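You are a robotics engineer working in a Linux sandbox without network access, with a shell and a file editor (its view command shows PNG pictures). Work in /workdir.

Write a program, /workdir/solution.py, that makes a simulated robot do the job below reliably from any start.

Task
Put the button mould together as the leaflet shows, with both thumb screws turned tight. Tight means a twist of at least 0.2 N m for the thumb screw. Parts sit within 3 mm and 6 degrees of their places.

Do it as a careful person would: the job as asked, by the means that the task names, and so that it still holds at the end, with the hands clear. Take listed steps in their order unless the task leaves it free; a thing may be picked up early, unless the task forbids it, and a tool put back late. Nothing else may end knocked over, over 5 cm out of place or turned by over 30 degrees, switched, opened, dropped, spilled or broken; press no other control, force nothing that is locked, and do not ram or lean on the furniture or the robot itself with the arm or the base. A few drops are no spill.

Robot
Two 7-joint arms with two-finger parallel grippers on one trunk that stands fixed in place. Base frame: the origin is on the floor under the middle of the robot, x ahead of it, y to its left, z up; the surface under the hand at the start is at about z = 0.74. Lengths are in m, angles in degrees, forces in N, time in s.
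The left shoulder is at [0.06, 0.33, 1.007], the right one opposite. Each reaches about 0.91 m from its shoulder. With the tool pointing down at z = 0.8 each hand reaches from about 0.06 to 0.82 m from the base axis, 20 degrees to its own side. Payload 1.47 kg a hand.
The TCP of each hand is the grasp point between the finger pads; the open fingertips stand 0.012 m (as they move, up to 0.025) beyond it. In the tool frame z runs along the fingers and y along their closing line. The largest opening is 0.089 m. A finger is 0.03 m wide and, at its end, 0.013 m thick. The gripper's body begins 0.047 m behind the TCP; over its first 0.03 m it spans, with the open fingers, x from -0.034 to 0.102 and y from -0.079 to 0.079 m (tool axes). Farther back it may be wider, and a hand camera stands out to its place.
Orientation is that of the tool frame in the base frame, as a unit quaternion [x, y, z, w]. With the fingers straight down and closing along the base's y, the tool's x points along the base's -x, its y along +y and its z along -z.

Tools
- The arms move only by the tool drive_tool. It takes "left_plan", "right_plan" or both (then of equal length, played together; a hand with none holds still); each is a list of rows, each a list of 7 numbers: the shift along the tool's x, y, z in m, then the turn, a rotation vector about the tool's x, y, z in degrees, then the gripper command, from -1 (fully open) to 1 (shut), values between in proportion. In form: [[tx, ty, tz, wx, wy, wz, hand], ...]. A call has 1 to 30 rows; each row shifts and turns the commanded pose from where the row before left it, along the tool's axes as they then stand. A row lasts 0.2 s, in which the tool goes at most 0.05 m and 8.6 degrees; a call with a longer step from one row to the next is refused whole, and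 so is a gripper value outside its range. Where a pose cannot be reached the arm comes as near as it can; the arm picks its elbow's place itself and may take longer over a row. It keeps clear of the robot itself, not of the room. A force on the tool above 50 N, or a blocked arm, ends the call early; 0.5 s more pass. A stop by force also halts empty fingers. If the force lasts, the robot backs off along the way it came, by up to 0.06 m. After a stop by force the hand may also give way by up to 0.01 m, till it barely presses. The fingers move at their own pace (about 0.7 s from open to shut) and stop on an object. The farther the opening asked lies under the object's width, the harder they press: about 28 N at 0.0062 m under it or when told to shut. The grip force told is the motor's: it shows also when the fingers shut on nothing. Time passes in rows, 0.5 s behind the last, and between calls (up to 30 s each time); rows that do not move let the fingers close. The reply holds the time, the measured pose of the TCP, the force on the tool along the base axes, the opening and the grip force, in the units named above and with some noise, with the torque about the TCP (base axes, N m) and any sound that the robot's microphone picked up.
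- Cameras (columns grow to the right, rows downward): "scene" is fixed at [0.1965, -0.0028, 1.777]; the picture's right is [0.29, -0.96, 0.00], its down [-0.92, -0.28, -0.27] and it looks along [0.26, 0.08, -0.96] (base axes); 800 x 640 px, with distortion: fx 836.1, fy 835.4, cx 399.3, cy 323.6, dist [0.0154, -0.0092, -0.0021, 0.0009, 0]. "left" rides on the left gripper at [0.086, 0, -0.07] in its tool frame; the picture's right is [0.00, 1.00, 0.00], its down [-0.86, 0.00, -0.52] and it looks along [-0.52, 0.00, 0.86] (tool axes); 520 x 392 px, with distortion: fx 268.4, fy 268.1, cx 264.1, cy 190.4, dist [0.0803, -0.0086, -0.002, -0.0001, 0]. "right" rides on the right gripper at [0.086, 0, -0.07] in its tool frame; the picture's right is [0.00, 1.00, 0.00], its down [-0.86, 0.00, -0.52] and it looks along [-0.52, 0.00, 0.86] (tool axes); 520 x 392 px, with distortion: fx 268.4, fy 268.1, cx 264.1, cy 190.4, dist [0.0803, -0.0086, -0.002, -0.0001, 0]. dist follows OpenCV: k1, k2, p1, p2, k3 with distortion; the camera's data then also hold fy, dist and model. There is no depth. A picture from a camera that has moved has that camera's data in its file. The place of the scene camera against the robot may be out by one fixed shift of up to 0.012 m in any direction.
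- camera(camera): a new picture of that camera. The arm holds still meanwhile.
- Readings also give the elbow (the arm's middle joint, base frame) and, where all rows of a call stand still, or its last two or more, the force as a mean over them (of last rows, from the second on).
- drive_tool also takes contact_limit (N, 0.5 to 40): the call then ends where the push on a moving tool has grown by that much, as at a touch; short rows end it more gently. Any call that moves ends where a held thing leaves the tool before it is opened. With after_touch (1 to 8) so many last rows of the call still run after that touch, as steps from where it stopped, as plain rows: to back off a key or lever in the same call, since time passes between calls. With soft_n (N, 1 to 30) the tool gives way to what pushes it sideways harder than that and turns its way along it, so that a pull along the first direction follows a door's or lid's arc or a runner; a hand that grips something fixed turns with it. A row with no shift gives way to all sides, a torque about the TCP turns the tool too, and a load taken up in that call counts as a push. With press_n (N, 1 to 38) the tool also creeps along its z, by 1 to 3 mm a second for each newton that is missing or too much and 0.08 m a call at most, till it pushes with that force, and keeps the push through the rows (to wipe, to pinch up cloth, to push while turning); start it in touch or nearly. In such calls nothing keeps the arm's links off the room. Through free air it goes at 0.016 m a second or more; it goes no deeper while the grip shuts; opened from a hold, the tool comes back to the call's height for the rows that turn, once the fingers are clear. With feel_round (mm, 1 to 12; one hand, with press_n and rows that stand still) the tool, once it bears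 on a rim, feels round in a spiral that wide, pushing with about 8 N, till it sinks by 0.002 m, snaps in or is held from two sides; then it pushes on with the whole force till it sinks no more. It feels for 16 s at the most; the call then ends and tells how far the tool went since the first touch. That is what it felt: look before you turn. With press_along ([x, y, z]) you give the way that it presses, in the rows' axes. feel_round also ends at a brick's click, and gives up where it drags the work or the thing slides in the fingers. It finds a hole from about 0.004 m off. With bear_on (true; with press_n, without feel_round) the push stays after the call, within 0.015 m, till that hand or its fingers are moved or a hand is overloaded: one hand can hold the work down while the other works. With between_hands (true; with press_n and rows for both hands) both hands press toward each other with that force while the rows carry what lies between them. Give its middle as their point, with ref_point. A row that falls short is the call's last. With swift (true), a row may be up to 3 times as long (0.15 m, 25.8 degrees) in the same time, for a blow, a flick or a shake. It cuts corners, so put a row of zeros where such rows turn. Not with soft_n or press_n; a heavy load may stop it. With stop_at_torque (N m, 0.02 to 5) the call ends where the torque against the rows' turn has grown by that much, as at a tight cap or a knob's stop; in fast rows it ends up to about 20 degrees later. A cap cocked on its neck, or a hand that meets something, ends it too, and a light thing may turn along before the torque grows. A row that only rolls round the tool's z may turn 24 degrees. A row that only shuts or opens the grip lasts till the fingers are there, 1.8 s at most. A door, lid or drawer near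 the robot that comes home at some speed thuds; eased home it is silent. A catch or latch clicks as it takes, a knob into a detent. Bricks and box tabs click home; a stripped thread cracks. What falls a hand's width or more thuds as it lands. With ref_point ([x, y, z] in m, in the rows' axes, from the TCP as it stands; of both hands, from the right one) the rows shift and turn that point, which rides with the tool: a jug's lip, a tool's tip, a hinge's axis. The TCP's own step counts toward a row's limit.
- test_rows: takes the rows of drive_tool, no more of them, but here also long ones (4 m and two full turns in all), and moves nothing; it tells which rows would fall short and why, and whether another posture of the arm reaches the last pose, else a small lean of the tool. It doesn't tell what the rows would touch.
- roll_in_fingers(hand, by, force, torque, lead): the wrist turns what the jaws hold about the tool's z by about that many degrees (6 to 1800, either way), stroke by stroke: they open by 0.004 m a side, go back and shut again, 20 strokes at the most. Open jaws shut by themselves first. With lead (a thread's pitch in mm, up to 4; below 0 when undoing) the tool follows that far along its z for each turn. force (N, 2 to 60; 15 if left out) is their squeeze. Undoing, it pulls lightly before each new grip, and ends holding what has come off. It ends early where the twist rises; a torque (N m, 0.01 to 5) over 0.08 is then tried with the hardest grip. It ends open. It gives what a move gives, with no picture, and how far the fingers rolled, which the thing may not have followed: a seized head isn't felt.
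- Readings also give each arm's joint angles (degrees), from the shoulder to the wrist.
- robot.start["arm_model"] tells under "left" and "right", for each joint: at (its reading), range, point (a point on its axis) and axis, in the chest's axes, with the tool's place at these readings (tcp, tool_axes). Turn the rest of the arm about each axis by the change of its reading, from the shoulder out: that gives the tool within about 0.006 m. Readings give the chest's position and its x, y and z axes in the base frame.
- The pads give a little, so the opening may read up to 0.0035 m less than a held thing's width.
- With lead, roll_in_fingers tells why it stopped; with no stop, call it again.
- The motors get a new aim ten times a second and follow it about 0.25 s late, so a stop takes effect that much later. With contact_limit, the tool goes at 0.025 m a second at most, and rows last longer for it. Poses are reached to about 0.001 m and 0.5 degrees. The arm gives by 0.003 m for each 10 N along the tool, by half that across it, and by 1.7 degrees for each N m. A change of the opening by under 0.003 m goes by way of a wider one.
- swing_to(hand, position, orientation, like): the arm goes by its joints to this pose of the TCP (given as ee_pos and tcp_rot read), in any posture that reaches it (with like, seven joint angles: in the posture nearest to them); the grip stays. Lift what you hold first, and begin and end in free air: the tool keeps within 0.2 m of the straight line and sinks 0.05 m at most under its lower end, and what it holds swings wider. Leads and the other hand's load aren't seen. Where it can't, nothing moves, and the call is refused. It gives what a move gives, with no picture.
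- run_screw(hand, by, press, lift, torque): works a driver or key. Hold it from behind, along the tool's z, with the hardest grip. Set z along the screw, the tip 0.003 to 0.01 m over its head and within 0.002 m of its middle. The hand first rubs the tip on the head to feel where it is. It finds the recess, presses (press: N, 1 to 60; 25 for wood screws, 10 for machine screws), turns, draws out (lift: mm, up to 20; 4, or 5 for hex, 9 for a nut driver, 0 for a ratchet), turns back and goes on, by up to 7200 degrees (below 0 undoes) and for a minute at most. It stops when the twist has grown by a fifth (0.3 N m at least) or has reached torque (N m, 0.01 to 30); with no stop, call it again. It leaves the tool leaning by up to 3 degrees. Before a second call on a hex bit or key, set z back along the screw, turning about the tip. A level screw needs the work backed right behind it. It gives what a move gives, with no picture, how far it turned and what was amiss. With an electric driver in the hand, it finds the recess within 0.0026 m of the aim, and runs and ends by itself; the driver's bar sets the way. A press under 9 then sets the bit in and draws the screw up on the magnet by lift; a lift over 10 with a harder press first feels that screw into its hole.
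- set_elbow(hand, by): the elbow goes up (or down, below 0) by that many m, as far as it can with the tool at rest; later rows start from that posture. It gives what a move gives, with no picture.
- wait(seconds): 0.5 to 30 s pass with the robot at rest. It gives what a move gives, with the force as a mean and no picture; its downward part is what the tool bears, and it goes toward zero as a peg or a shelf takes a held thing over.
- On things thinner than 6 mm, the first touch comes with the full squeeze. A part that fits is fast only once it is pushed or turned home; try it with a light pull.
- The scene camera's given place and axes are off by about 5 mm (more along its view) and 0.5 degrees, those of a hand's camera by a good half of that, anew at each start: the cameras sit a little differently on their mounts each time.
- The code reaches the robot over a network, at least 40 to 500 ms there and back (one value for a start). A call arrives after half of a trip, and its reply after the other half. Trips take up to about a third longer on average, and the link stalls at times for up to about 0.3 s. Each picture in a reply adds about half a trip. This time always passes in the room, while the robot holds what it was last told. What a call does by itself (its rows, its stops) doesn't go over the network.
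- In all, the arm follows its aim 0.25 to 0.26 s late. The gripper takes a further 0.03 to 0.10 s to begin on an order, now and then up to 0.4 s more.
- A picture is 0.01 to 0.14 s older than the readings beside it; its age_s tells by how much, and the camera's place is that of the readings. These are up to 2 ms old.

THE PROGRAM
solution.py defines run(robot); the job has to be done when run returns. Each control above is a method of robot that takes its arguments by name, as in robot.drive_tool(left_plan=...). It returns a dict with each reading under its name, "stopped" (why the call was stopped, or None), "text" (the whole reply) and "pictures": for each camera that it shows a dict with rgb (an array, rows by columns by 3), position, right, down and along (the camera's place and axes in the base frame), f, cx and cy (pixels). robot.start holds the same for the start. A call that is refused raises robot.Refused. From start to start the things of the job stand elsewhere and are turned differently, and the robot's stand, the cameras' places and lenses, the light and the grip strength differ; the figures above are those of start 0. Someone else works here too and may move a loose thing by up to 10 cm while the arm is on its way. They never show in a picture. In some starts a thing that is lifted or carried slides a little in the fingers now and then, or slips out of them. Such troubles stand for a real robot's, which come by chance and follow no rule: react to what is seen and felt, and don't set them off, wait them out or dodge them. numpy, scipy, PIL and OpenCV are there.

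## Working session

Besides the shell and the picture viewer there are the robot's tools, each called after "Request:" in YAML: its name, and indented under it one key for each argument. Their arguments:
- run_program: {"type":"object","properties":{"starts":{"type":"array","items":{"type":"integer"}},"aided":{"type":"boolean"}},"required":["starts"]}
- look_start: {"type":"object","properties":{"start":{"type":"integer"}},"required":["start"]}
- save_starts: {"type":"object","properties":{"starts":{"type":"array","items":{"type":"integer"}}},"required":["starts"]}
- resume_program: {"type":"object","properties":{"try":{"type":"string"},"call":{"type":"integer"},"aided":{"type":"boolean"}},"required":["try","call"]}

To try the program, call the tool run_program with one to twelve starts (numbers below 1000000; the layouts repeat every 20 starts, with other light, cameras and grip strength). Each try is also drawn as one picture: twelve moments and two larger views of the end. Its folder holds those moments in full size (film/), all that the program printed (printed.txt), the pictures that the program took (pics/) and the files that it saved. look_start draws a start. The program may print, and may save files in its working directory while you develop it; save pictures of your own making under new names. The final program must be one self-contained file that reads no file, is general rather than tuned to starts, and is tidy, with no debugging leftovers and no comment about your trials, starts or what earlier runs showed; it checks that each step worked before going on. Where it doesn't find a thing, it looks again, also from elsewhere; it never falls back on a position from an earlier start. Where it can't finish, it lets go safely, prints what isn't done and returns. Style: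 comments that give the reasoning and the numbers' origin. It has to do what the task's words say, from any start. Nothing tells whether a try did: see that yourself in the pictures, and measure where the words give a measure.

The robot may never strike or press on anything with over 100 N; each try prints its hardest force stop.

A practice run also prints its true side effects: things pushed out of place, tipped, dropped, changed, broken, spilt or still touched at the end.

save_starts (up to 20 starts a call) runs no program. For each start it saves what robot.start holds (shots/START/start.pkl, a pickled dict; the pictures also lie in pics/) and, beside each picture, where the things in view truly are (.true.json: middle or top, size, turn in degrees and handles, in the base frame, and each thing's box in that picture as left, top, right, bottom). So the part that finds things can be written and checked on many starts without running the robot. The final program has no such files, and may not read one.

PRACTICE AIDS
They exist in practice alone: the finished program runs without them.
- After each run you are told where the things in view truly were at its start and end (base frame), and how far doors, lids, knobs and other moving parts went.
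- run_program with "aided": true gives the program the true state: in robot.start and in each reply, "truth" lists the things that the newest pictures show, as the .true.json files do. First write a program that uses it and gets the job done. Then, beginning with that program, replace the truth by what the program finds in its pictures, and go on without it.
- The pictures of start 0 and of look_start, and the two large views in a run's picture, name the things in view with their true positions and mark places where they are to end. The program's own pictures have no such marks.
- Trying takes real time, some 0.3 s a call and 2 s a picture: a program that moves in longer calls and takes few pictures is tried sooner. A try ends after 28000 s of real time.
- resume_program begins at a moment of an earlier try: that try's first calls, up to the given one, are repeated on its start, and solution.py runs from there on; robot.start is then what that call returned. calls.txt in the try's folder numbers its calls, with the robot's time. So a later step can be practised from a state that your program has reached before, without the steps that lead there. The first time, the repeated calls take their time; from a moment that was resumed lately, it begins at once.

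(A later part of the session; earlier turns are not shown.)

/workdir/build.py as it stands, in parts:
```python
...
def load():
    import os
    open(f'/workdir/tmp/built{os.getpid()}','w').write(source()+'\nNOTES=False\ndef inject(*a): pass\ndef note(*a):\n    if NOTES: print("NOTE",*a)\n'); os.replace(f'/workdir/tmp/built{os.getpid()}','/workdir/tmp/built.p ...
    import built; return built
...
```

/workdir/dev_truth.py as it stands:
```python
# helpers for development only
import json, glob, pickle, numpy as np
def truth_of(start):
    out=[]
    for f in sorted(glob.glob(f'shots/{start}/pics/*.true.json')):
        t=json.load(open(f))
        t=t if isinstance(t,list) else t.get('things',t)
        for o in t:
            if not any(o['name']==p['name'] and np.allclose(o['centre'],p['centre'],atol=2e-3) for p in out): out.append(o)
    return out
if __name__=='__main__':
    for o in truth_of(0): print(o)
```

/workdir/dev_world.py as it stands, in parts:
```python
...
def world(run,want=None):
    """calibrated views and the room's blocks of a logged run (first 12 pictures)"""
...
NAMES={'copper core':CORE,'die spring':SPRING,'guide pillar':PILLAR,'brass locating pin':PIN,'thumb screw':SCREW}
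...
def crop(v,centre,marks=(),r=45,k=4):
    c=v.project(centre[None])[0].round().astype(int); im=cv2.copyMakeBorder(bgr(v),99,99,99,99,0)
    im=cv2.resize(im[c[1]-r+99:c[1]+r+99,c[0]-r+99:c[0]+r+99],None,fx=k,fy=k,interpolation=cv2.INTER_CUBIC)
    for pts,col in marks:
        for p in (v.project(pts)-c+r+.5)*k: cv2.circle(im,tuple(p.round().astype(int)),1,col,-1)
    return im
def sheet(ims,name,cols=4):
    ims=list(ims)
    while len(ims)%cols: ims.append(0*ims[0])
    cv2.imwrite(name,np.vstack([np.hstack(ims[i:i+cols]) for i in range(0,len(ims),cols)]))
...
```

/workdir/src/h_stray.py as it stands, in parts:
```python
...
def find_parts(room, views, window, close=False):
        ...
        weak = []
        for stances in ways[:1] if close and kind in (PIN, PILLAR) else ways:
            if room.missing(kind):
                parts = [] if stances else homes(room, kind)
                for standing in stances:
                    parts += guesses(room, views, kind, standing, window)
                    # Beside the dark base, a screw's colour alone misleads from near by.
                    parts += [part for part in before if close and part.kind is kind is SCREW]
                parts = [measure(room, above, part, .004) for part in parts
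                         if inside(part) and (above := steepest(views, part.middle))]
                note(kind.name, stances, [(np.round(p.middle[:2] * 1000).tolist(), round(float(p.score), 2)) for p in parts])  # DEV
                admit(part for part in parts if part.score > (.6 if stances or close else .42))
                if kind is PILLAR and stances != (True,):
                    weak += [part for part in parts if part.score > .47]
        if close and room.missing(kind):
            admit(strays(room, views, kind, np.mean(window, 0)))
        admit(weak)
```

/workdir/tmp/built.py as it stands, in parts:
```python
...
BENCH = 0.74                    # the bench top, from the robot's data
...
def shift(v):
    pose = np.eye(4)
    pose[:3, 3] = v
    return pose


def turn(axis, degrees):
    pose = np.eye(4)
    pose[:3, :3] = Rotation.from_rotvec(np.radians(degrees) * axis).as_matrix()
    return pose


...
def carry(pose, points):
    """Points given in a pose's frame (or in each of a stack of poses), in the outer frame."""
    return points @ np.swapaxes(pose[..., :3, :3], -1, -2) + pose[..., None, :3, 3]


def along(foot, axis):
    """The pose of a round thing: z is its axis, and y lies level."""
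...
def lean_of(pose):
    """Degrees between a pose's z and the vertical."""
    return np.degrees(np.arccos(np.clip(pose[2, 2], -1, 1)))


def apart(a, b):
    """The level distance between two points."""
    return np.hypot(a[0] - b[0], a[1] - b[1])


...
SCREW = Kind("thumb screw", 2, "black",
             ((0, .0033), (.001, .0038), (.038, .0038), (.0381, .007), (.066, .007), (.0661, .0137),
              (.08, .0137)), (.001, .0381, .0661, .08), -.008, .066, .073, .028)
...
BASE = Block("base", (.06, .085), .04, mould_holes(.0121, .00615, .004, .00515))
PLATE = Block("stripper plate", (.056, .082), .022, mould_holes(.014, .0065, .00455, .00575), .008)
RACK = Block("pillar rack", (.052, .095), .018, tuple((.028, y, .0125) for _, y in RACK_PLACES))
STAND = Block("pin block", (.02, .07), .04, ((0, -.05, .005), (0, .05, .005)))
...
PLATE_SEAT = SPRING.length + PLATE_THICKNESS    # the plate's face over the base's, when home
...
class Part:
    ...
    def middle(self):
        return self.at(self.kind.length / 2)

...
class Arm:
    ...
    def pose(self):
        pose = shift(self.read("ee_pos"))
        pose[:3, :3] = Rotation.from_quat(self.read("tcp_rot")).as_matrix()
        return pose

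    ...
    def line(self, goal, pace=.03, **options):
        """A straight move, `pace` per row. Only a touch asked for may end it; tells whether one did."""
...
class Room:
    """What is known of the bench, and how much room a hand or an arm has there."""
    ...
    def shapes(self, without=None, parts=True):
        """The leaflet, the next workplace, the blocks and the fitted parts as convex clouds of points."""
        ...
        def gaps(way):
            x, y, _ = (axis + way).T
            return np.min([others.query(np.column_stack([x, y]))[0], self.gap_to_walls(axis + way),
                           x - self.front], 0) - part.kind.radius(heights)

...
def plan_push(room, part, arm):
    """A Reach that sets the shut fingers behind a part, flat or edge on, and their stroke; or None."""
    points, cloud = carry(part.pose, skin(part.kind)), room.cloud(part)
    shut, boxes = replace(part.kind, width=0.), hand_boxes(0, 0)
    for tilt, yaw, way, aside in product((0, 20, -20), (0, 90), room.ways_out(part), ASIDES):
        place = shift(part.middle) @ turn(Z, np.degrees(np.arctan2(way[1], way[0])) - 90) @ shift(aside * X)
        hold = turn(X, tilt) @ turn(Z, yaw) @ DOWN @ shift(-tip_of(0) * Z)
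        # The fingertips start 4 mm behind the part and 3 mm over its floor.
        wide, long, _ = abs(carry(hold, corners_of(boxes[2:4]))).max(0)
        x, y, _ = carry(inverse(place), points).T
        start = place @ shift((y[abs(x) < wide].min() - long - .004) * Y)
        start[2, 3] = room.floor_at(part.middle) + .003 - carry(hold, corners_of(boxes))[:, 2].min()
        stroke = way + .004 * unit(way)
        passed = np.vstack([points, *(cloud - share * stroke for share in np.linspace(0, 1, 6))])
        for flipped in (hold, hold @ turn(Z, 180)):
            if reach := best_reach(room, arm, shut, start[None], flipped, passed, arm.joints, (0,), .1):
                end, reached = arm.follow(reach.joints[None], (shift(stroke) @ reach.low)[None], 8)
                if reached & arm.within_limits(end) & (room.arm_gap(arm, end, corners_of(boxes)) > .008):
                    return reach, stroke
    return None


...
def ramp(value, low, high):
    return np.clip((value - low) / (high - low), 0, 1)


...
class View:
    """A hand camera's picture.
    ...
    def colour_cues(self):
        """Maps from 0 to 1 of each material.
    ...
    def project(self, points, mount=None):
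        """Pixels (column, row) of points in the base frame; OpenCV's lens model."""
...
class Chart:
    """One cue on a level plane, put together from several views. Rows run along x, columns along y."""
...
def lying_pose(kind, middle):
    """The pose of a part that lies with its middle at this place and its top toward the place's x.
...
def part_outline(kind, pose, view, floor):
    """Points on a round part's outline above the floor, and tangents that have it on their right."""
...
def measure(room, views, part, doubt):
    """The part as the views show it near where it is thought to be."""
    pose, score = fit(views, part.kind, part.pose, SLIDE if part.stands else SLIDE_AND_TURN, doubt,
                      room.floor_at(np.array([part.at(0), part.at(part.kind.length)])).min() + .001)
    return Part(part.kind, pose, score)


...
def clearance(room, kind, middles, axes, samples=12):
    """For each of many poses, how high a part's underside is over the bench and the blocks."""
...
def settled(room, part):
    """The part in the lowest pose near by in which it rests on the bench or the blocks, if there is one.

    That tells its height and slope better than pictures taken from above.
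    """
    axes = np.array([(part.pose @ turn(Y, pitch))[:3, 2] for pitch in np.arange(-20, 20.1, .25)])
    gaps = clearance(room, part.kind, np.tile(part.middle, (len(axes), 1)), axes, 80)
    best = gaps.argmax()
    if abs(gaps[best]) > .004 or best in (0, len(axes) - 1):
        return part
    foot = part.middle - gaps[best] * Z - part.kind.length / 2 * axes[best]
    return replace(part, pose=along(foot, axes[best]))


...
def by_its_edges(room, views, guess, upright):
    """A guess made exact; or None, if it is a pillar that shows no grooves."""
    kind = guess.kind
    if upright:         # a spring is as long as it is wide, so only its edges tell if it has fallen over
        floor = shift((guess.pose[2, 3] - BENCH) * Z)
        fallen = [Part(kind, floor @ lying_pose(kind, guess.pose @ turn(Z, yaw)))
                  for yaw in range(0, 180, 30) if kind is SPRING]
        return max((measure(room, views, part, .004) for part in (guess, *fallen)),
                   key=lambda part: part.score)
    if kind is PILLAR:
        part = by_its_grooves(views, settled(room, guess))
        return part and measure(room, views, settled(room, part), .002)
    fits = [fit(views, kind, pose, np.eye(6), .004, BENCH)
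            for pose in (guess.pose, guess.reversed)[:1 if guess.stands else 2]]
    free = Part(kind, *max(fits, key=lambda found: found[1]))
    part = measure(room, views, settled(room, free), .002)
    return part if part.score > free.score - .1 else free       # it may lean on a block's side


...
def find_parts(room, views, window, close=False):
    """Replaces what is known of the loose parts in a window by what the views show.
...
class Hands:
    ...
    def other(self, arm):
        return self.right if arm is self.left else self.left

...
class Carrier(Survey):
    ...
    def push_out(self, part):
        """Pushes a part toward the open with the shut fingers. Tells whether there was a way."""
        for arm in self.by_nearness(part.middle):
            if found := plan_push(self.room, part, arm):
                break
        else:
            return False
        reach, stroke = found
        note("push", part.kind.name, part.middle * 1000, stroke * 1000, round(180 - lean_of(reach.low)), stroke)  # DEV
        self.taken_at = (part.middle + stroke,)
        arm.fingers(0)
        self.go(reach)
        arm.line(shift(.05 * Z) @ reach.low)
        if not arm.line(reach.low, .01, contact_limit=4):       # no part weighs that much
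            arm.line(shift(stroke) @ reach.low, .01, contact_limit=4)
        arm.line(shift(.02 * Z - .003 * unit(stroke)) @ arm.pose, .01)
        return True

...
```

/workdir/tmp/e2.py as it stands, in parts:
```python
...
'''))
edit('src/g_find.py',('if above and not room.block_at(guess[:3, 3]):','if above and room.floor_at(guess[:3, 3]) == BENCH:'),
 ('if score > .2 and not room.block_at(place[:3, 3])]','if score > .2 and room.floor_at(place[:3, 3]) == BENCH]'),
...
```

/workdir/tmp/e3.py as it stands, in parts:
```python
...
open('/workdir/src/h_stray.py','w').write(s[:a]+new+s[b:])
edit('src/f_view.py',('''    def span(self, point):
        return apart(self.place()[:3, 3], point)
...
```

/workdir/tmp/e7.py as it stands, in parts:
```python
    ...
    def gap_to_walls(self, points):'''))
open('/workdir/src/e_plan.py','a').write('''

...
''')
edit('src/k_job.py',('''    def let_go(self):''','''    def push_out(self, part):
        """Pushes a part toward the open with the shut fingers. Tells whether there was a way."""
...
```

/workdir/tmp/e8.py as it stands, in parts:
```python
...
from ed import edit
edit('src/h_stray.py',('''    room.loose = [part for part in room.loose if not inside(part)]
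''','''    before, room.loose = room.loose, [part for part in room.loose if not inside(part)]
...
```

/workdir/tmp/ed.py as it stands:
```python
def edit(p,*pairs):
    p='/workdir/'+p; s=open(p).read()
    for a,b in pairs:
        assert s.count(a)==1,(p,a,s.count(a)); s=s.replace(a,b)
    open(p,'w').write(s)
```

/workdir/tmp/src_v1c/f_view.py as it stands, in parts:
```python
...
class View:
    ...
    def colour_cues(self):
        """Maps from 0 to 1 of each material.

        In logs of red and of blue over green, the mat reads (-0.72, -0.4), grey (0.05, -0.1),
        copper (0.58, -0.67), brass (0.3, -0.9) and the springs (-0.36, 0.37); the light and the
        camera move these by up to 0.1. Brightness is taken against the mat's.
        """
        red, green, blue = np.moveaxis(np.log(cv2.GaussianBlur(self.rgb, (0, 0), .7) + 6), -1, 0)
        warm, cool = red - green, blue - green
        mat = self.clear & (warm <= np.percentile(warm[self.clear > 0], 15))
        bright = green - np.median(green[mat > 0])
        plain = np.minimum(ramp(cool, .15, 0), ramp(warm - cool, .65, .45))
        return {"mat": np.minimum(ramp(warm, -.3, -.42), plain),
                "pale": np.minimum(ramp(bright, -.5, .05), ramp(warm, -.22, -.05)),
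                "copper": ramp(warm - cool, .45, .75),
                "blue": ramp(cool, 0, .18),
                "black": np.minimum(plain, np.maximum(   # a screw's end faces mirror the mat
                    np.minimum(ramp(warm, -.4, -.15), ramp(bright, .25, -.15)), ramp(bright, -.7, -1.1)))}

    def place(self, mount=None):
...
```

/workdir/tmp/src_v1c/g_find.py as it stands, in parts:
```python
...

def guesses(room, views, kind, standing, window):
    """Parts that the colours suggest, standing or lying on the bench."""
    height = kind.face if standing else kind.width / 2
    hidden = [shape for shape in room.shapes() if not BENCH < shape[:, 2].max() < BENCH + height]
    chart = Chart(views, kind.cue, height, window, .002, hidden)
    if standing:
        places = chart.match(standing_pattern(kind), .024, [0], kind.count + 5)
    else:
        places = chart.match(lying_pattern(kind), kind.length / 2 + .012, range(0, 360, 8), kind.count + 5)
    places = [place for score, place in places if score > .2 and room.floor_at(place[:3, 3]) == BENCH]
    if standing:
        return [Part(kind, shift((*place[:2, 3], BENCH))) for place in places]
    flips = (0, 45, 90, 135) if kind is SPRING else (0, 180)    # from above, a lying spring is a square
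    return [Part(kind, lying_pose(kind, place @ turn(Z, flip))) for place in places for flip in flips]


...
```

```bash
cd /workdir; cat > tmp/e9.py <<'E'
import sys; sys.path.insert(0,'/workdir/tmp')
from ed import edit
edit('src/e_plan.py',("y[abs(x) < wide].min()","y[abs(x) < wide + .004].min()"))
edit('src/k_job.py',("""        if not arm.line(reach.low, .01, contact_limit=4):       # no part weighs that much
            arm.line(shift(stroke) @ reach.low, .01, contact_limit=4)
""","""        if not arm.line(reach.low, .01, contact_limit=4):
            # A part that rubs along a block may take more than its own weight, which is under 3 N.
            arm.line(shift(stroke) @ reach.low, .01, contact_limit=10)
"""))
edit('src/h_stray.py',("if abs(gaps[best]) > .004 or best in (0, len(axes) - 1):","if not -.01 < gaps[best] < .004 or best in (0, len(axes) - 1):"),
("""    return part if part.score > free.score - .1 else free       # it may lean on a block's side
""","""    # It may lean on a block's side, but it cannot be sunk in what it lies on.
    sunk = clearance(room, kind, free.middle[None], free.pose[None, :3, 2]) < -.002
    return part if sunk or part.score > free.score - .1 else free
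"""))
E
python3 tmp/e9.py; cat build.py; cat tmp/mk.py; ls -la tmp/built.py; cat dev_log.py | head -50
```

```text
import glob,sys
def source(dev=True):
    text=''.join(open(f).read() for f in sorted(glob.glob('/workdir/src/?_*.py')))
    return text if dev else ''.join(l for l in text.splitlines(True) if not l.rstrip().endswith('# DEV'))
def load():
    import os
    open(f'/workdir/tmp/built{os.getpid()}','w').write(source()+'\nNOTES=False\ndef inject(*a): pass\ndef note(*a):\n    if NOTES: print("NOTE",*a)\n'); os.replace(f'/workdir/tmp/built{os.getpid()}','/workdir/tmp/built.py'); sys.path.insert(0,'/workdir/tmp')
    import built; return built
if __name__=='__main__':
    dev='dev' in sys.argv
    open('/workdir/solution.py','w').write(source(dev)+(open('/workdir/harness.py').read() if dev else '')+''.join(open(f).read() for f in sys.argv[2:]))
import sys; sys.path.insert(0,'/workdir'); import build
open('/workdir/solution.py','w').write(build.source()+open(sys.argv[1]).read()+open('/workdir/harness.py').read())
-rw-r--r-- 1 agent agent 101777 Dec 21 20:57 tmp/built.py
import pickle, sys, types, re, numpy as np
sys.path.insert(0,'/workdir')
import build; S=build.load()
def logviews(run,want=None):
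    """arms (mount zero) and a View for each picture of a logged run"""
    L=pickle.load(open(f'/workdir/runs/{run}/log.pkl','rb'))
    if L[0]['name']=='start': r=L[0]['reply']; L=L[1:]
    else: r=pickle.load(open(f'/workdir/shots/{run.split("start")[1]}/start.pkl','rb'))
    rob=types.SimpleNamespace(start=r); rd=dict(r)
    arms={h:S.Arm(rob,rd,h) for h in('left','right')}; out=[]
    for e in L:
        r=e['reply']
        if e['name']=='camera':
            h=e['args']['camera']
            if h=='scene' or (want and len(out)>=12 and not want(e['n'],arms[h])): continue
            v=S.View(arms[h],r['pictures'][h],arms['right' if h=='left' else 'left']); v.n=e['n']; v.truth=r.get('truth'); v.opening=arms[h].opening; v.rd=dict(rd); out.append(v)
        else: rd.update({k:v for k,v in r.items() if k.startswith(('left_','right_'))})
    return arms,out
def bgr(v): return np.ascontiguousarray(v.rgb[...,::-1].astype(np.uint8))
def show(v):
    c=v.cues; im=np.zeros(v.rgb.shape)
    for k,col in dict(mat=(0,90,0),pale=(150,150,150),copper=(0,110,255),blue=(255,60,0),black=(200,0,200)).items(): im+=c[k][...,None]*col
    im[v.clear==0]=im[v.clear==0]*.3+30
    return np.clip(im,0,255).astype(np.uint8)
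```

```bash
cd /workdir; cat runs/025_start215/printed.txt | head -40; cat runs/025_start213/printed.txt | head -30; cat runs/025_start200/printed.txt | head -30
```

```text
thumb screw at [  15. -144.  -30.] (81, -105.0) seen off by [-0. -1. -0.]
  stroke [-7. -6.  0.] went [0. 0. 0.] (81, -105.0)
locating pin at [-77.  37. -35.] (90, -176.0) seen off by [-0.  1.  0.]
  stroke [  0. 109.   0.] went [  2. 110.   0.] (90, -180.0)
trouble the fingers met something on their way round the thumb screw
spring at [ 75.  32. -29.] (0, 34.0) seen off by [-1. -1. -1.]
  no push
The mould is assembled and both screws are tight.
calls 497 sim 1451.5 real 1694 cpu 853
thumb screw at [-105.  -64.  -30.] (81, -2.0) seen off by [ 1. -0. -0.]
  stroke [  19. -107.    0.] went [  6. -14.   0.] (81, -4.0)
locating pin at [-71.  36. -35.] (90, 179.0) seen off by [ 0.  2. -6.]
  no push
cannot drop thumb screw
spring at [ 75.  32. -29.] (0, 155.0) seen off by [1. 0. 0.]
  no push
The mould is assembled and both screws are tight.
calls 306 sim 803.2 real 1166 cpu 619
thumb screw at [ -17. -161.  -30.] (81, 6.0) seen off by [-0. -0. -0.]
  stroke [54.  0.  0.] went [ 0. -1. -1.] (81, 18.0)
locating pin at [-70.  34. -35.] (90, -179.0) seen off by [-0. -0. -4.]
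  no push
thumb screw at [ -17. -162.  -31.] (81, 18.0) seen off by [-1.  0.  1.]
  stroke [59.  0.  0.] went [0. 0. 0.] (81, 18.0)
spring at [ 76.  30. -29.] (0, -32.0) seen off by [-0.  0.  0.]
  no push
The mould is assembled and both screws are tight.
calls 384 sim 1056.6 real 1389 cpu 732
```

```bash
cd /workdir; ulimit -v 3000000; OMP_NUM_THREADS=1 timeout 500 python3 tmp/t64.py
```

```text
[101, 103, 130] [105, 107, 109, 111, 113, 116]
[ 530. -119.  750.] -8 [([533.0, -119.0], -7, 0.48), ([533.0, -119.0], -7, 0.47)]
[ 530. -119.  750.] 172 [([531.0, -117.0], 171, 0.26), ([532.0, -117.0], 166, 0.25)]
[ 558. -119.  750.] -176 [([556.0, -119.0], -174, 0.32), ([556.0, -118.0], -171, 0.33)]
[ 558. -119.  750.] 4 [([559.0, -118.0], 2, 0.28), ([560.0, -118.0], 2, 0.28)]
[ 532. -119.  750.] -8 [([533.0, -119.0], -8, 0.55), ([533.0, -119.0], -8, 0.53)]
[ 532. -119.  750.] 172 [([535.0, -117.0], 168, 0.43), ([535.0, -117.0], 168, 0.43)]
[ 506. -117.  750.] -8 [([508.0, -116.0], -10, 0.39), ([512.0, -117.0], -4, 0.4)]
[ 506. -117.  750.] 172 [([504.0, -119.0], 173, 0.38), ([503.0, -117.0], 168, 0.36)]
[]
```

View /workdir/tmp/m.png

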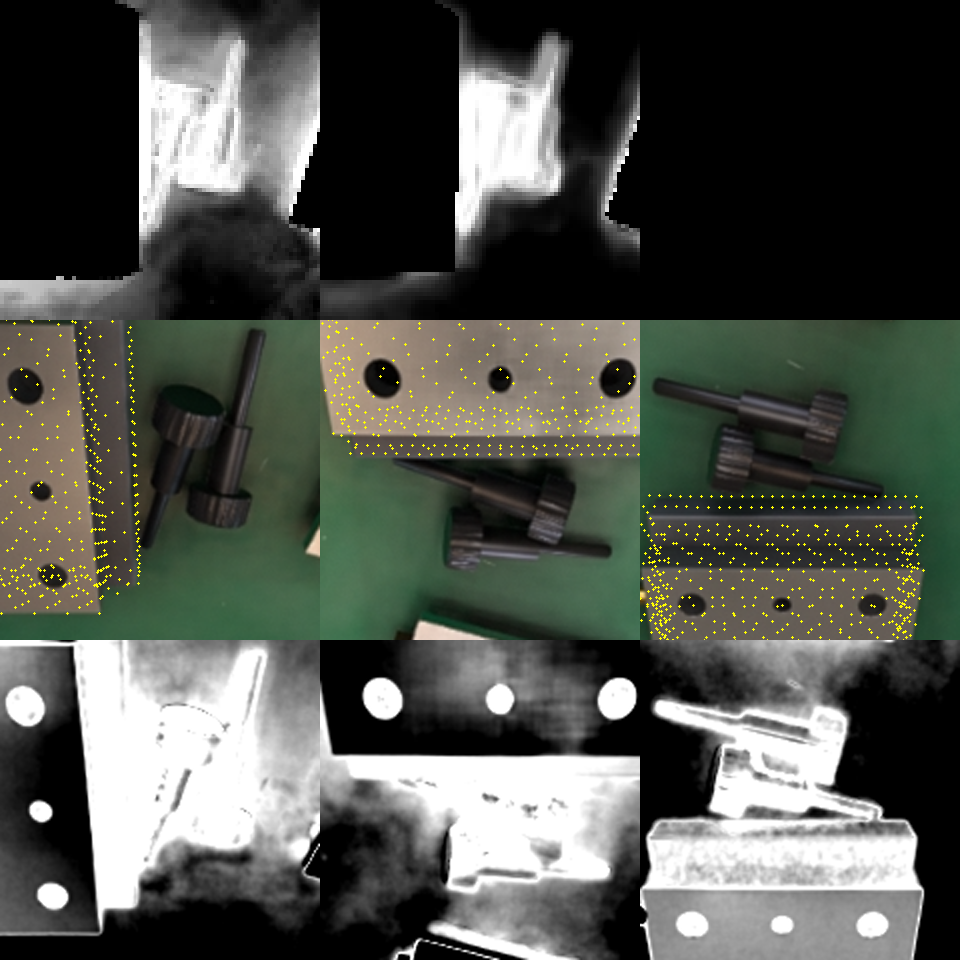

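```bash
cd /workdir; cat tmp/dropdata.py; cat tmp/t61.py; ls -la runs/024_start213/log.pkl runs/025_start200/log.pkl; df -h /workdir | tail -1
```

```text
# ---- drop statistics
import random
class Dropped(Exception): pass
NAMES={'copper core':CORE,'die spring':SPRING,'guide pillar':PILLAR,'brass locating pin':PIN,'thumb screw':SCREW}
DROP=[False]
def inject(job, thing, take, leave, depth):
    if not DROP[0]: return
    arm=take.arm; up=take.high[2,3]-arm.pose[2,3]; R=arm.pose[:3,:3]
    way=(leave.high-take.high)[:3,3]*(1,1,0); dist=np.linalg.norm(way); way=unit(way)
    steps=[up/4*Z]*4+[min(k,dist/5)*way for k in (.01,.025,.04,.04,.04)]
    k=RNG.choice([2,3,3,4,4,5,5,6,7]); g=1-2*(arm.opening+.012)/WIDEST
    rows=[[*map(float,s@R),0,0,0,1. if i<k-1 else g] for i,s in enumerate(steps[:max(k+2,4)])]
    r=arm.call('drive_tool',**{arm.side+'_plan':rows})
    print('drop',thing.name,k,r['stopped']); note('DROP',thing.name,k)
    arm.aim=arm.opening+.01; arm.load=NOTHING
    raise Dropped
def true_things(reply,kind): return [o for o in reply.get('truth',[]) if NAMES.get(o['name']) is kind]
def experiment(job):
    room=job.room; job.explore(); job.take_stock(); done=[]
    plan=[(CORE,h) for h in SEATS[CORE][::-1]]+[(PIN,PIN_HOLES[0])]+[(PILLAR,h) for h in PILLAR_HOLES[::-1]]+[(SPRING,h) for h in PILLAR_HOLES[:2]]
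    for kind,hole in plan:
        DROP[0]=kind is not CORE or RNG.random()<.4
        parts=sorted((p for p in room.loose if p.kind is kind and p.score>0),key=lambda p:apart(p.middle,room.blocks[BASE][:3,3]))
        if not parts: continue
        part=parts[0]; seat=room.blocks[BASE]@shift((*hole,kind.seat))
        try:
            found=job.plan_fit(part,seat,room.cloud(part))
            if not found: print('no plan',kind.name); part.score=0; continue
            job.move(kind,*found,depth_of(kind)); room.loose.remove(part); room.fitted.append(Part(kind,seat)); continue
        except Dropped: room.loose.remove(part)
        except Trouble as t: print('trouble',kind.name,t); part.score=0; job.let_go(); continue
        job.let_go(); arm=found[0].arm; arm.call('wait',seconds=3)
        n0=SPY.n; far=job.views_from([(part.middle[0]-.04,part.middle[1])])
        known=[p.middle for p in room.loose+room.fitted if p.kind is kind]
        new=[o for o in true_things(LOG[-1]['reply'],kind) if all(np.linalg.norm(np.array(o['centre'])-m)>.008 for m in known)]
        if not new: print('  not in view'); continue
        o=new[0]; c=np.array(o['centre']); y=np.radians(o['yaw']-90); t=np.radians(o['tilt'])
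        axis=np.array([np.cos(y)*np.sin(t),np.sin(y)*np.sin(t),np.cos(t)])
        fallen=Part(kind,along(c-kind.length/2*axis,axis),0)
        gap=np.linalg.norm(carry(fallen.pose,skin(kind))[::7,None]-room.cloud()[None,::2],axis=2).min()
        print('  at',np.round(c*1000),'tilt',o['tilt'],'moved',round(apart(c,part.middle)*1000),'gap',round(gap*1000),'over',getattr(room.block_at(c),'name',None))
        if gap<.012 or kind is PILLAR:
            try: job.close_views(c)
            except Trouble as t: print('  ',t)
        done.append(dict(kind=kind.name,truth=o,first=n0+1,last=SPY.n,origin=part.pose,loose=[(p.kind.name,p.pose) for p in room.loose],fitted=[(p.kind.name,p.pose) for p in room.fitted],
                         blocks={b.name:p for b,p in room.blocks.items()},lim=(room.front,room.wall,room.neighbour,room.leaflet),rest=room.rest))
        pickle.dump(done,open('drops.pkl','wb'))
        room.loose.append(fallen)
def _run(robot):
    global RNG
    RNG=random.Random(str(robot.start['left_ee_pos'])+str(robot.start['right_force']))
    experiment(Job(robot))
import sys; sys.path.insert(0,'/workdir'); sys.path.insert(0,'/workdir/tmp')
from t60 import *
for run in CASES: attempt(*scene(run))
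attempt(*fallen(54))
-rw-r--r-- 1 agent agent 246221710 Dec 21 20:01 runs/024_start213/log.pkl
-rw-r--r-- 1 agent agent 102089818 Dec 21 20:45 runs/025_start200/log.pkl
/dev/vda        252G  7.0G   75G   9% /
```

```bash
cd /workdir; cat > tmp/t66.py <<'E'
import sys; sys.path.insert(0,'/workdir')
from dev_world import *
import built as B, types
run=sys.argv[1]
def want(n,arm): return arm.opening>.085 and lean_of(arm.pose)>179 and min(abs(arm.pose[2,3]-BENCH-h) for h in (.16,.22))<.003
room,V=world(run,want)
groups=[]
for v in V[12:]:
    if groups and np.linalg.norm(groups[-1][-1].tool[:3,3]-v.tool[:3,3])<.004 and v.n-groups[-1][-1].n<6 and len(groups[-1])<3: groups[-1].append(v)
    else: groups.append([v])
out=[]
for g in groups:
    if len(g)<2: continue
    T={}
    for v in g:
        for o in v.truth or []: T[o['name'],tuple(np.round(o['centre'],2))]=o
    spot=g[0].tool[:3,3]
    screws=[o for o in T.values() if o['name']=='thumb screw' and o['tilt']>20 and abs(np.subtract(o['centre'],spot)[:2]).max()<.06]
    if not screws: continue
    views=[dict(tool=v.tool,lens={k:x for k,x in v.lens.items() if k!='rgb'},rgb=v.rgb.astype(np.uint8),clear=v.clear,camera=v.arm.camera,mount=v.arm.mount,n=v.n) for v in g]
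    out.append(dict(run=run,views=views,truth=list(T.values()),screws=screws,spot=spot,lim=(room.front,room.wall,room.neighbour,room.leaflet),blocks={b.name:p for b,p in room.blocks.items()}))
print(run,len(groups),[(o['views'][0]['n'],[(np.round(np.subtract(s['centre'],room.blocks[BASE][:3,3])*1000).tolist(),s['tilt']) for s in o['screws']]) for o in out])
pickle.dump(out,open(f'tmp/close_{run}.pkl','wb'))
E
ulimit -v 3000000; export OMP_NUM_THREADS=1; for r in runs/022_* runs/024_* runs/025_*; do timeout 200 python3 tmp/t66.py $(basename $r) 2>&1 | tail -1 | cut -c1-420; done
```

```text
022_start200 7 [(391, [([162.0, -171.0, -30.0], 81)]), (501, [([-89.0, 203.0, -31.0], 81)])]
022_start201 10 []
022_start202 17 []
022_start203 7 []
022_start204 27 []
022_start205 9 []
022_start206 26 []
022_start207 13 [(523, [([113.0, 222.0, -30.0], 81)])]
022_start208 42 []
022_start209 62 [(71, [([203.0, -71.0, -30.0], 81)])]
024_start201 20 [(773, [([-122.0, 38.0, -30.0], 81)])]
024_start210 13 []
024_start211 19 []
024_start212 9 []
024_start213 48 [(582, [([0.0, -116.0, -30.0], 81)]), (615, [([0.0, -116.0, -30.0], 81)]), (621, [([0.0, -116.0, -30.0], 81)]), (667, [([0.0, -116.0, -30.0], 81)]), (700, [([0.0, -116.0, -30.0], 81)]), (706, [([0.0, -116.0, -30.0], 81)]), (752, [([0.0, -116.0, -30.0], 81)]), (786, [([0.0, -116.0, -30.0], 81)]), (792, [([0.0, -116.0, -30.0], 81)]), (838, [([0.0, -116.0, -30.0], 81)]), (872, [([0.0, -116.0, -30.0], 81)
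024_start214 13 []
024_start215 12 [(523, [([91.0, -73.0, -30.0], 81)]), (545, [([91.0, -73.0, -30.0], 81)]), (567, [([91.0, -73.0, -30.0], 81)]), (589, [([91.0, -73.0, -30.0], 81)]), (611, [([91.0, -73.0, -30.0], 81)]), (633, [([91.0, -73.0, -30.0], 81)])]
024_start217 10 []
025_start200 11 [(75, [([-17.0, -161.0, -30.0], 81)]), (107, [([-17.0, -162.0, -31.0], 81)]), (255, [([-17.0, -162.0, -31.0], 81)]), (288, [([-17.0, -162.0, -31.0], 81)])]
025_start213 8 [(75, [([-3.0, -114.0, -30.0], 81)]), (108, [([-3.0, -114.0, -30.0], 81)])]
025_start215 16 [(99, [([-8.0, -115.0, -30.0], 81), ([15.0, -144.0, -30.0], 81)]), (130, [([-8.0, -115.0, -30.0], 81), ([15.0, -144.0, -30.0], 81)]), (162, [([-8.0, -114.0, -30.0], 81), ([15.0, -144.0, -30.0], 81)]), (193, [([-8.0, -114.0, -30.0], 81), ([15.0, -144.0, -30.0], 81)]), (367, [([-8.0, -113.0, -31.0], 81), ([15.0, -144.0, -30.0], 81)]), (404, [([-8.0, -113.0, -31.0], 81), ([15.0, -144.0, -30.0], 81)])]
```

```bash
cd /workdir; cat > tmp/t67.py <<'E'
import sys; sys.path.insert(0,'/workdir')
from dev_world import *
import built as B, types
def cases():
    for f in sorted(glob.glob('tmp/close_*.pkl')):
        seen={}
        for c in pickle.load(open(f,'rb')):
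            key=tuple(np.round(np.array(c['screws'][0]['centre'])[:2]/.01)); seen[key]=seen.get(key,0)+1
            if seen[key]<=2: yield c
def part_of(o):
    kind=NAMES[o['name']]; c=np.array(o['centre']); y=np.radians(o['yaw']-90); t=np.radians(o['tilt'])
    axis=np.array([np.cos(y)*np.sin(t),np.sin(y)*np.sin(t),np.cos(t)])
    return Part(kind,along(c-kind.length/2*axis,axis))
def setup(c):
    views=[]
    for d in c['views']:
        v=B.View.__new__(B.View); v.arm=types.SimpleNamespace(camera=d['camera'],mount=d['mount']); v.tool=d['tool']; v.lens=d['lens']; v.rgb=d['rgb'].astype(np.float32); v.clear=d['clear']; v.cues=v.colour_cues(); v.n=d['n']; views.append(v)
    room=Room([]); room.front,room.wall,room.neighbour,room.leaflet=c['lim']; room.blocks={b:c['blocks'][b.name] for b in (BASE,PLATE,RACK,STAND) if b.name in c['blocks']}
    room.fitted=[part_of(o) for o in c['truth'] if o['name'] in NAMES and (o['name']!='thumb screw' or o['tilt']<10)]
    for o in c['truth']:
        if 'stripper' in o['name'] and apart(o['centre'],room.blocks[BASE][:3,3])<.01: room.blocks[PLATE]=room.blocks[BASE]@shift(PLATE_SEAT*Z)
    return room,views
def evaluate():
    B.KINDS=(SCREW,); good=total=0
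    for c in cases():
        room,views=setup(c); spot=c['spot'][:2]
        find_parts(room,views,(spot-.06,spot+.06),close=True)
        res=[]
        for o in c['screws']:
            t=part_of(o); p=min(room.loose,key=lambda p:apart(p.middle,t.middle),default=None); total+=1
            if p is None or apart(p.middle,t.middle)>.015: res.append('MISSED'); continue
            ang=np.degrees(np.arccos(np.clip(p.pose[:3,2]@t.pose[:3,2],-1,1))); d=np.linalg.norm(p.middle-t.middle)*1000; good+=d<3 and ang<5
            res.append(f'{d:.1f}mm {ang:.0f}deg s{p.score:.2f}')
        false=[np.round(p.middle*1000) for p in room.loose if all(apart(p.middle,o['centre'])>.015 for o in c['truth'] if o['name']=='thumb screw')]
        print(c['run'],views[0].n,len(views),res,'FALSE %s'%false if false else '',flush=True)
    print(good,'of',total)
if __name__=='__main__': evaluate()
E
ulimit -v 3000000; OMP_NUM_THREADS=1 timeout 550 python3 tmp/t67.py
```

```text
022_start200 391 3 ['0.9mm 3deg s0.80'] 
022_start200 501 3 ['1.1mm 2deg s0.78'] 
022_start207 523 3 ['0.8mm 1deg s0.78'] 
022_start209 71 3 ['1.2mm 1deg s0.82'] 
024_start201 773 3 ['0.3mm 5deg s0.73'] 
024_start213 582 3 ['MISSED'] 
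024_start213 615 3 ['MISSED'] 
024_start215 523 3 ['0.6mm 91deg s0.90'] 
024_start215 545 3 ['0.6mm 91deg s0.90'] 
025_start200 75 3 ['MISSED'] 
025_start200 107 3 ['1.2mm 29deg s0.77'] 
025_start213 75 3 ['MISSED'] 
025_start213 108 3 ['MISSED'] 
025_start215 99 3 ['MISSED', '0.7mm 5deg s0.79'] 
025_start215 130 3 ['MISSED', '0.8mm 4deg s0.81'] 
7 of 17
```

```bash
cd /workdir; cat > tmp/t68.py <<'E'
import sys; sys.path.insert(0,'/workdir'); sys.path.insert(0,'/workdir/tmp')
from t67 import *
rows=[]
for c in list(cases())[::2]:
    room,views=setup(c); ims=[]
    for v in views[:3:2]:
        red,green,blue=np.moveaxis(np.log(cv2.GaussianBlur(v.rgb,(0,0),.7)+6),-1,0); warm=red-green; cool=blue-green
        mat=(v.clear>0)&(warm<=np.percentile(warm[v.clear>0],15)); bright=green-np.median(green[mat])
        x,y=v.project(np.array(c['screws'][0]['centre'])[None])[0].round().astype(int)
        cut=lambda im:cv2.resize(cv2.copyMakeBorder(im.astype(np.float32),70,70,70,70,0)[y:y+140,x:x+140],(140,140))
        g=lambda im:np.dstack([cut(im)*255]*3)
        excess=(v.rgb[...,1]-(v.rgb[...,0]+v.rgb[...,2])/2); excess=cv2.GaussianBlur(excess,(0,0),.7); excess=excess/np.median(excess[mat])
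        ims+=[cut(v.rgb)[...,::-1]*1.5,g(v.cues['black']),g(ramp(bright,-.3,-.8)),g(ramp(excess,.4,.15)*ramp(bright,.25,-.15))]
    rows.append(np.hstack(ims))
cv2.imwrite('tmp/m.png',np.vstack(rows).clip(0,255).astype(np.uint8))
E
ulimit -v 3000000; OMP_NUM_THREADS=1 timeout 550 python3 tmp/t68.py
```

```text
(no output)
```

View /workdir/tmp/m.png

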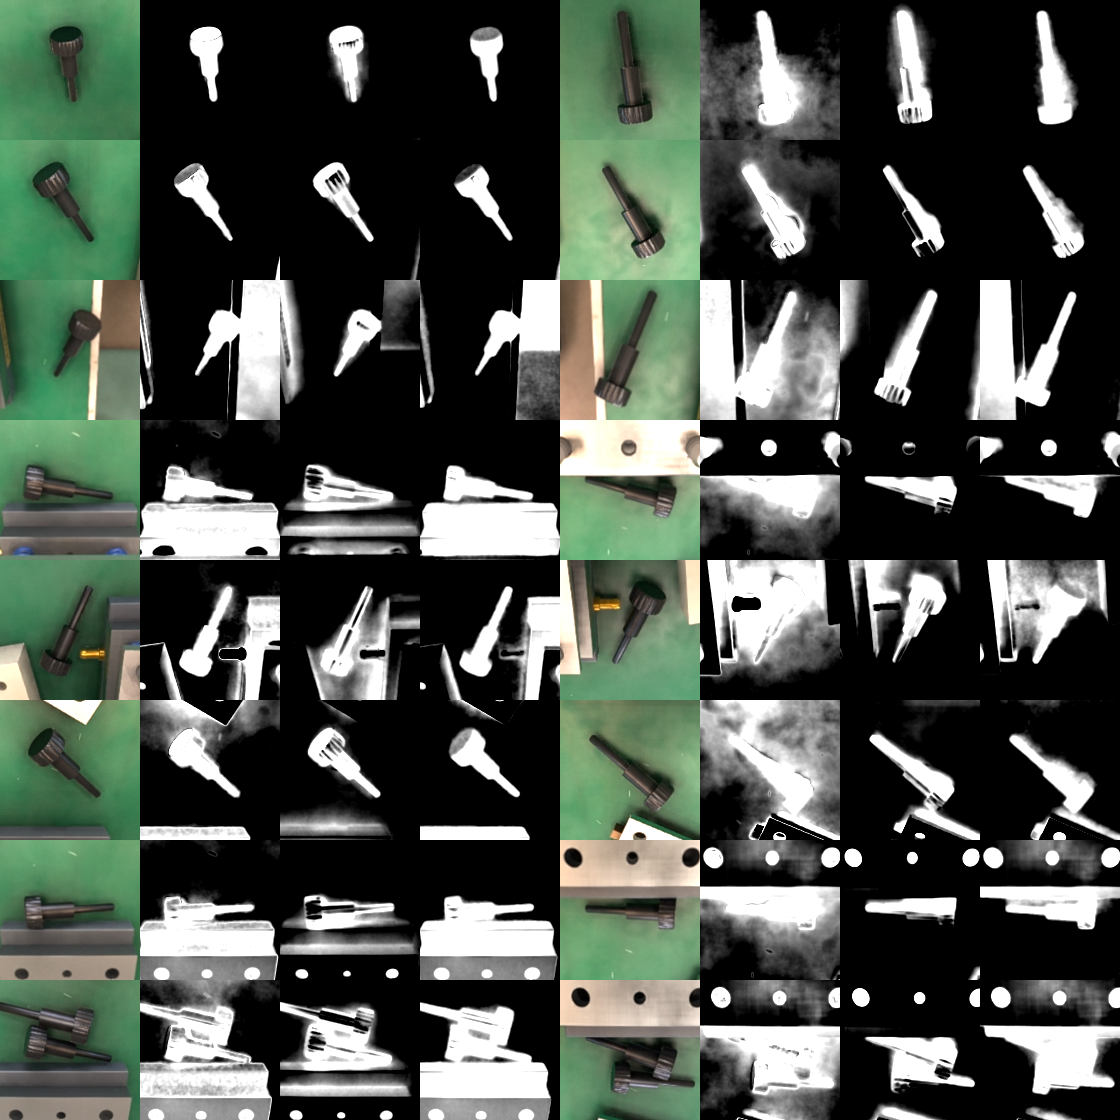

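```bash
cd /workdir; cat > tmp/t69.py <<'E'
import sys; sys.path.insert(0,'/workdir'); sys.path.insert(0,'/workdir/tmp')
from t67 import *
old=B.View.colour_cues
def variant(hi,lo,bhi=.25,blo=-.15):
    def cues(self):
        out=old(self); rgb=cv2.GaussianBlur(self.rgb,(0,0),.7)
        red,green,blue=np.moveaxis(np.log(rgb+6),-1,0); warm,cool=red-green,blue-green
        mat=(self.clear>0)&(warm<=np.percentile(warm[self.clear>0],15)); bright=green-np.median(green[mat])
        plain=np.minimum(ramp(cool,.15,0),ramp(warm-cool,.65,.45))
        ex=rgb@(-.5,1,-.5); ex=ex/np.median(ex[mat])
        out['black']=np.minimum.reduce([plain,ramp(ex,hi,lo),ramp(bright,bhi,blo)])
        return out
    return cues
if __name__=='__main__':
    B.View.colour_cues=variant(*map(float,sys.argv[1:])); evaluate()
E
ulimit -v 3000000; export OMP_NUM_THREADS=1; (timeout 550 python3 tmp/t69.py .4 .15 > tmp/o0.txt &  timeout 550 python3 tmp/t69.py .5 .2 > tmp/o1.txt; wait); paste tmp/o0.txt tmp/o1.txt | cut -c1-200
```

```text
022_start200 391 3 ['0.9mm 3deg s0.80'] 	022_start200 391 3 ['0.9mm 3deg s0.80'] 
022_start200 501 3 ['1.1mm 2deg s0.78'] 	022_start200 501 3 ['1.1mm 2deg s0.78'] 
022_start207 523 3 ['0.8mm 1deg s0.78'] 	022_start207 523 3 ['0.8mm 1deg s0.78'] 
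022_start209 71 3 ['1.2mm 1deg s0.82'] 	022_start209 71 3 ['1.2mm 1deg s0.82'] 
024_start201 773 3 ['0.4mm 4deg s0.74'] 	024_start201 773 3 ['0.4mm 4deg s0.74'] 
024_start213 582 3 ['0.9mm 1deg s0.84'] 	024_start213 582 3 ['MISSED'] 
024_start213 615 3 ['1.2mm 1deg s0.83'] 	024_start213 615 3 ['1.2mm 1deg s0.83'] 
024_start215 523 3 ['0.6mm 91deg s0.90'] 	024_start215 523 3 ['0.6mm 91deg s0.90'] 
024_start215 545 3 ['0.6mm 91deg s0.90'] 	024_start215 545 3 ['0.6mm 91deg s0.90'] 
025_start200 75 3 ['0.4mm 42deg s0.89'] 	025_start200 75 3 ['0.4mm 42deg s0.89'] 
025_start200 107 3 ['1.2mm 29deg s0.77'] 	025_start200 107 3 ['1.2mm 29deg s0.77'] 
025_start213 75 3 ['MISSED'] 	025_start213 75 3 ['MISSED'] 
025_start213 108 3 ['MISSED'] 	025_start213 108 3 ['MISSED'] 
025_start215 99 3 ['MISSED', '0.8mm 7deg s0.64'] 	025_start215 99 3 ['MISSED', '0.7mm 5deg s0.79'] 
025_start215 130 3 ['MISSED', '0.4mm 7deg s0.65'] 	025_start215 130 3 ['MISSED', '0.8mm 4deg s0.81'] 
7 of 17	8 of 17
```

```bash
cd /workdir; cat > tmp/t70.py <<'E'
import sys; sys.path.insert(0,'/workdir'); sys.path.insert(0,'/workdir/tmp')
from t69 import *
B.View.colour_cues=variant(.4,.15); B.KINDS=(SCREW,); B.NOTES=True; ims=[]
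for c in cases():
    if (c['run'],c['views'][0]['n']) not in (('025_start213',75),('025_start215',99)): continue
    room,views=setup(c); spot=c['spot'][:2]; o=c['screws'][0]; print(c['run'],np.round(np.array(o['centre'])*1000),o['yaw'])
    best=max((measure(room,views,Part(SCREW,lying_pose(SCREW,shift(o['centre'])@turn(Z,yaw))),.003) for yaw in range(0,360,10)),key=lambda p:p.score)
    print('best',np.round(best.middle*1000),round(np.degrees(np.arctan2(best.pose[1,2],best.pose[0,2]))),best.score,[round(measure(room,[v],best,.001).score,2) for v in views])
    find_parts(room,views,(spot-.06,spot+.06),close=True)
    ch=Chart(views,'black',.014,(spot-.08,spot+.08),.002,room.shapes())
    ims+=[crop(v,best.middle,[(carry(best.pose,part_outline(SCREW,best.pose,v,BENCH)[0]),(0,255,255))],r=70,k=2) for v in views]+[cv2.resize((np.dstack([ch.values]*3)*255).astype(np.uint8)[::-1,::-1],(280,280),interpolation=cv2.INTER_NEAREST)]
sheet(ims,'tmp/m.png',4)
E
ulimit -v 3000000; export OMP_NUM_THREADS=1; timeout 550 python3 tmp/t70.py | cut -c1-330
```

```text
025_start213 [ 437. -124.  750.] 85.0
best [ 436. -124.  750.] 1 0.803921568627451 [np.float64(0.84), np.float64(0.81), np.float64(0.85)]
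NOTE thumb screw (False,) [([436.0, -121.0], 0.56), ([438.0, -121.0], 0.39), ([471.0, -119.0], 0.27), ([472.0, -119.0], 0.25), ([410.0, -118.0], 0.22), ([411.0, -120.0], 0.26), ([475.0, -151.0], 0.17), ([473.0, -153.0], 0.12), ([495.0, -113.0], 0.26), ([500.0, -112.0], 0.13), ([450.0, -98.0], 0.23), ([454.0, -100.0], 0.16), ([44
NOTE stray thumb screw tilted_poses 0.64 [336.0, -73.0, 751.0] 78
NOTE   -> (0.7, 82)
025_start215 [ 532. -125.  750.] 78.0
best [ 531. -125.  750.] -16 0.7522321428571429 [np.float64(0.86), np.float64(0.81), np.float64(0.69)]
NOTE thumb screw (False,) [([533.0, -119.0], 0.47), ([531.0, -118.0], 0.27), ([555.0, -153.0], 0.64), ([555.0, -152.0], 0.36), ([522.0, -150.0], 0.33), ([521.0, -152.0], 0.29), ([557.0, -121.0], 0.38), ([557.0, -121.0], 0.27), ([507.0, -116.0], 0.34), ([506.0, -118.0], 0.22), ([583.0, -158.0], 0.25), ([583.0, -158.0], 0.24), ([5
```

View /workdir/tmp/m.png

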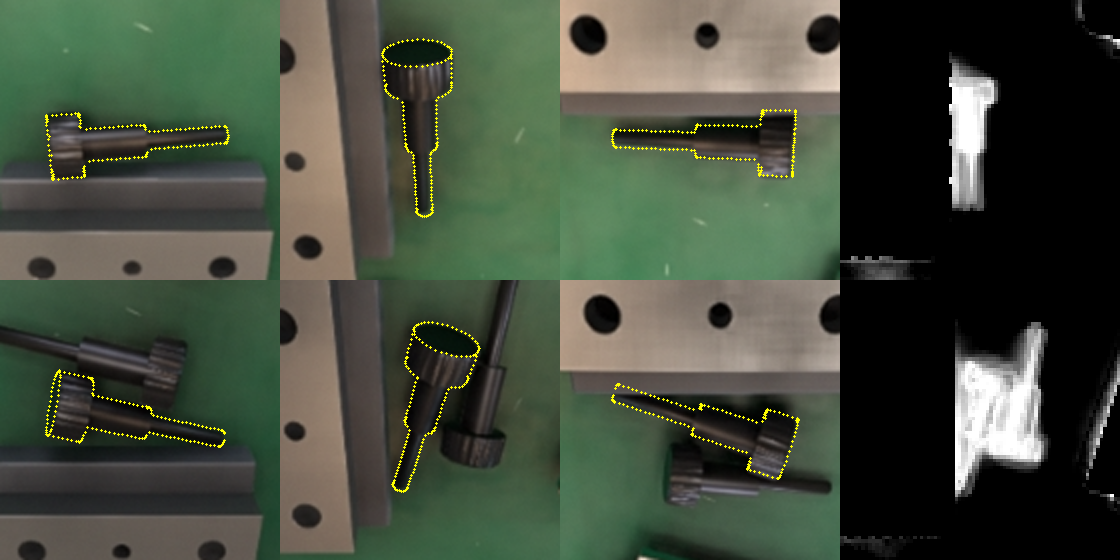

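```bash
cd /workdir; cp -r src tmp/src_v1d; cat > tmp/e10.py <<'E'
import sys; sys.path.insert(0,'/workdir/tmp')
from ed import edit
edit('src/f_view.py',("""        camera move these by up to 0.1. Brightness is taken against the mat's.
        \"\"\"
        red, green, blue = np.moveaxis(np.log(cv2.GaussianBlur(self.rgb, (0, 0), .7) + 6), -1, 0)
""","""        camera move these by up to 0.1. Brightness is taken against the mat's. A black screw has
        less than a fifth of the mat's excess of green, which the mat keeps in sheen and in shade.
        \"\"\"
        smooth = cv2.GaussianBlur(self.rgb, (0, 0), .7)
        red, green, blue = np.moveaxis(np.log(smooth + 6), -1, 0)
"""),
("""        bright = green - np.median(green[mat > 0])
""","""        bright, excess = green - np.median(green[mat > 0]), smooth @ (-.5, 1, -.5)
        excess /= max(np.median(excess[mat > 0]), 1)
"""),
("""                "black": np.minimum(plain, np.maximum(   # a screw's end faces mirror the mat
                    np.minimum(ramp(warm, -.4, -.15), ramp(bright, .25, -.15)), ramp(bright, -.7, -1.1)))}
""","""                "black": np.minimum.reduce([plain, ramp(excess, .4, .15), ramp(bright, .25, -.15)])}
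"""))
edit('src/g_find.py',("""def guesses(""",'''def confirm(room, views, guess):
    """Measures a guess. A shadow beside a lying part draws it aside, so a doubtful one is tried again."""
    part = measure(room, views, guess, .004)
    asides = (-.004, .004) if not part.stands and .4 < part.score < .7 else ()
    others = [measure(room, views, Part(part.kind, part.pose @ shift(y * Y)), .004) for y in asides]
    return max([part, *(other for other in others if other.score > .7)], key=lambda found: found.score)


def guesses('''))
edit('src/h_stray.py',("parts = [measure(room, above, part, .004) for part in parts","parts = [confirm(room, above, part) for part in parts"))
E
python3 tmp/e10.py; ulimit -v 3000000; export OMP_NUM_THREADS=1; timeout 550 python3 tmp/t67.py
```

```text
022_start200 391 3 ['0.9mm 3deg s0.80'] 
022_start200 501 3 ['1.1mm 2deg s0.78'] 
022_start207 523 3 ['0.8mm 1deg s0.78'] 
022_start209 71 3 ['1.2mm 1deg s0.82'] 
024_start201 773 3 ['0.4mm 4deg s0.74'] 
024_start213 582 3 ['0.9mm 1deg s0.84'] 
024_start213 615 3 ['1.2mm 1deg s0.83'] 
024_start215 523 3 ['0.6mm 91deg s0.90'] 
024_start215 545 3 ['0.6mm 91deg s0.90'] 
025_start200 75 3 ['0.4mm 42deg s0.89'] 
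025_start200 107 3 ['1.2mm 29deg s0.77'] 
025_start213 75 3 ['0.7mm 6deg s0.80'] 
025_start213 108 3 ['0.9mm 6deg s0.80'] 
025_start215 99 3 ['MISSED', '0.7mm 5deg s0.79'] 
025_start215 130 3 ['MISSED', '0.8mm 4deg s0.81'] 
9 of 17
```

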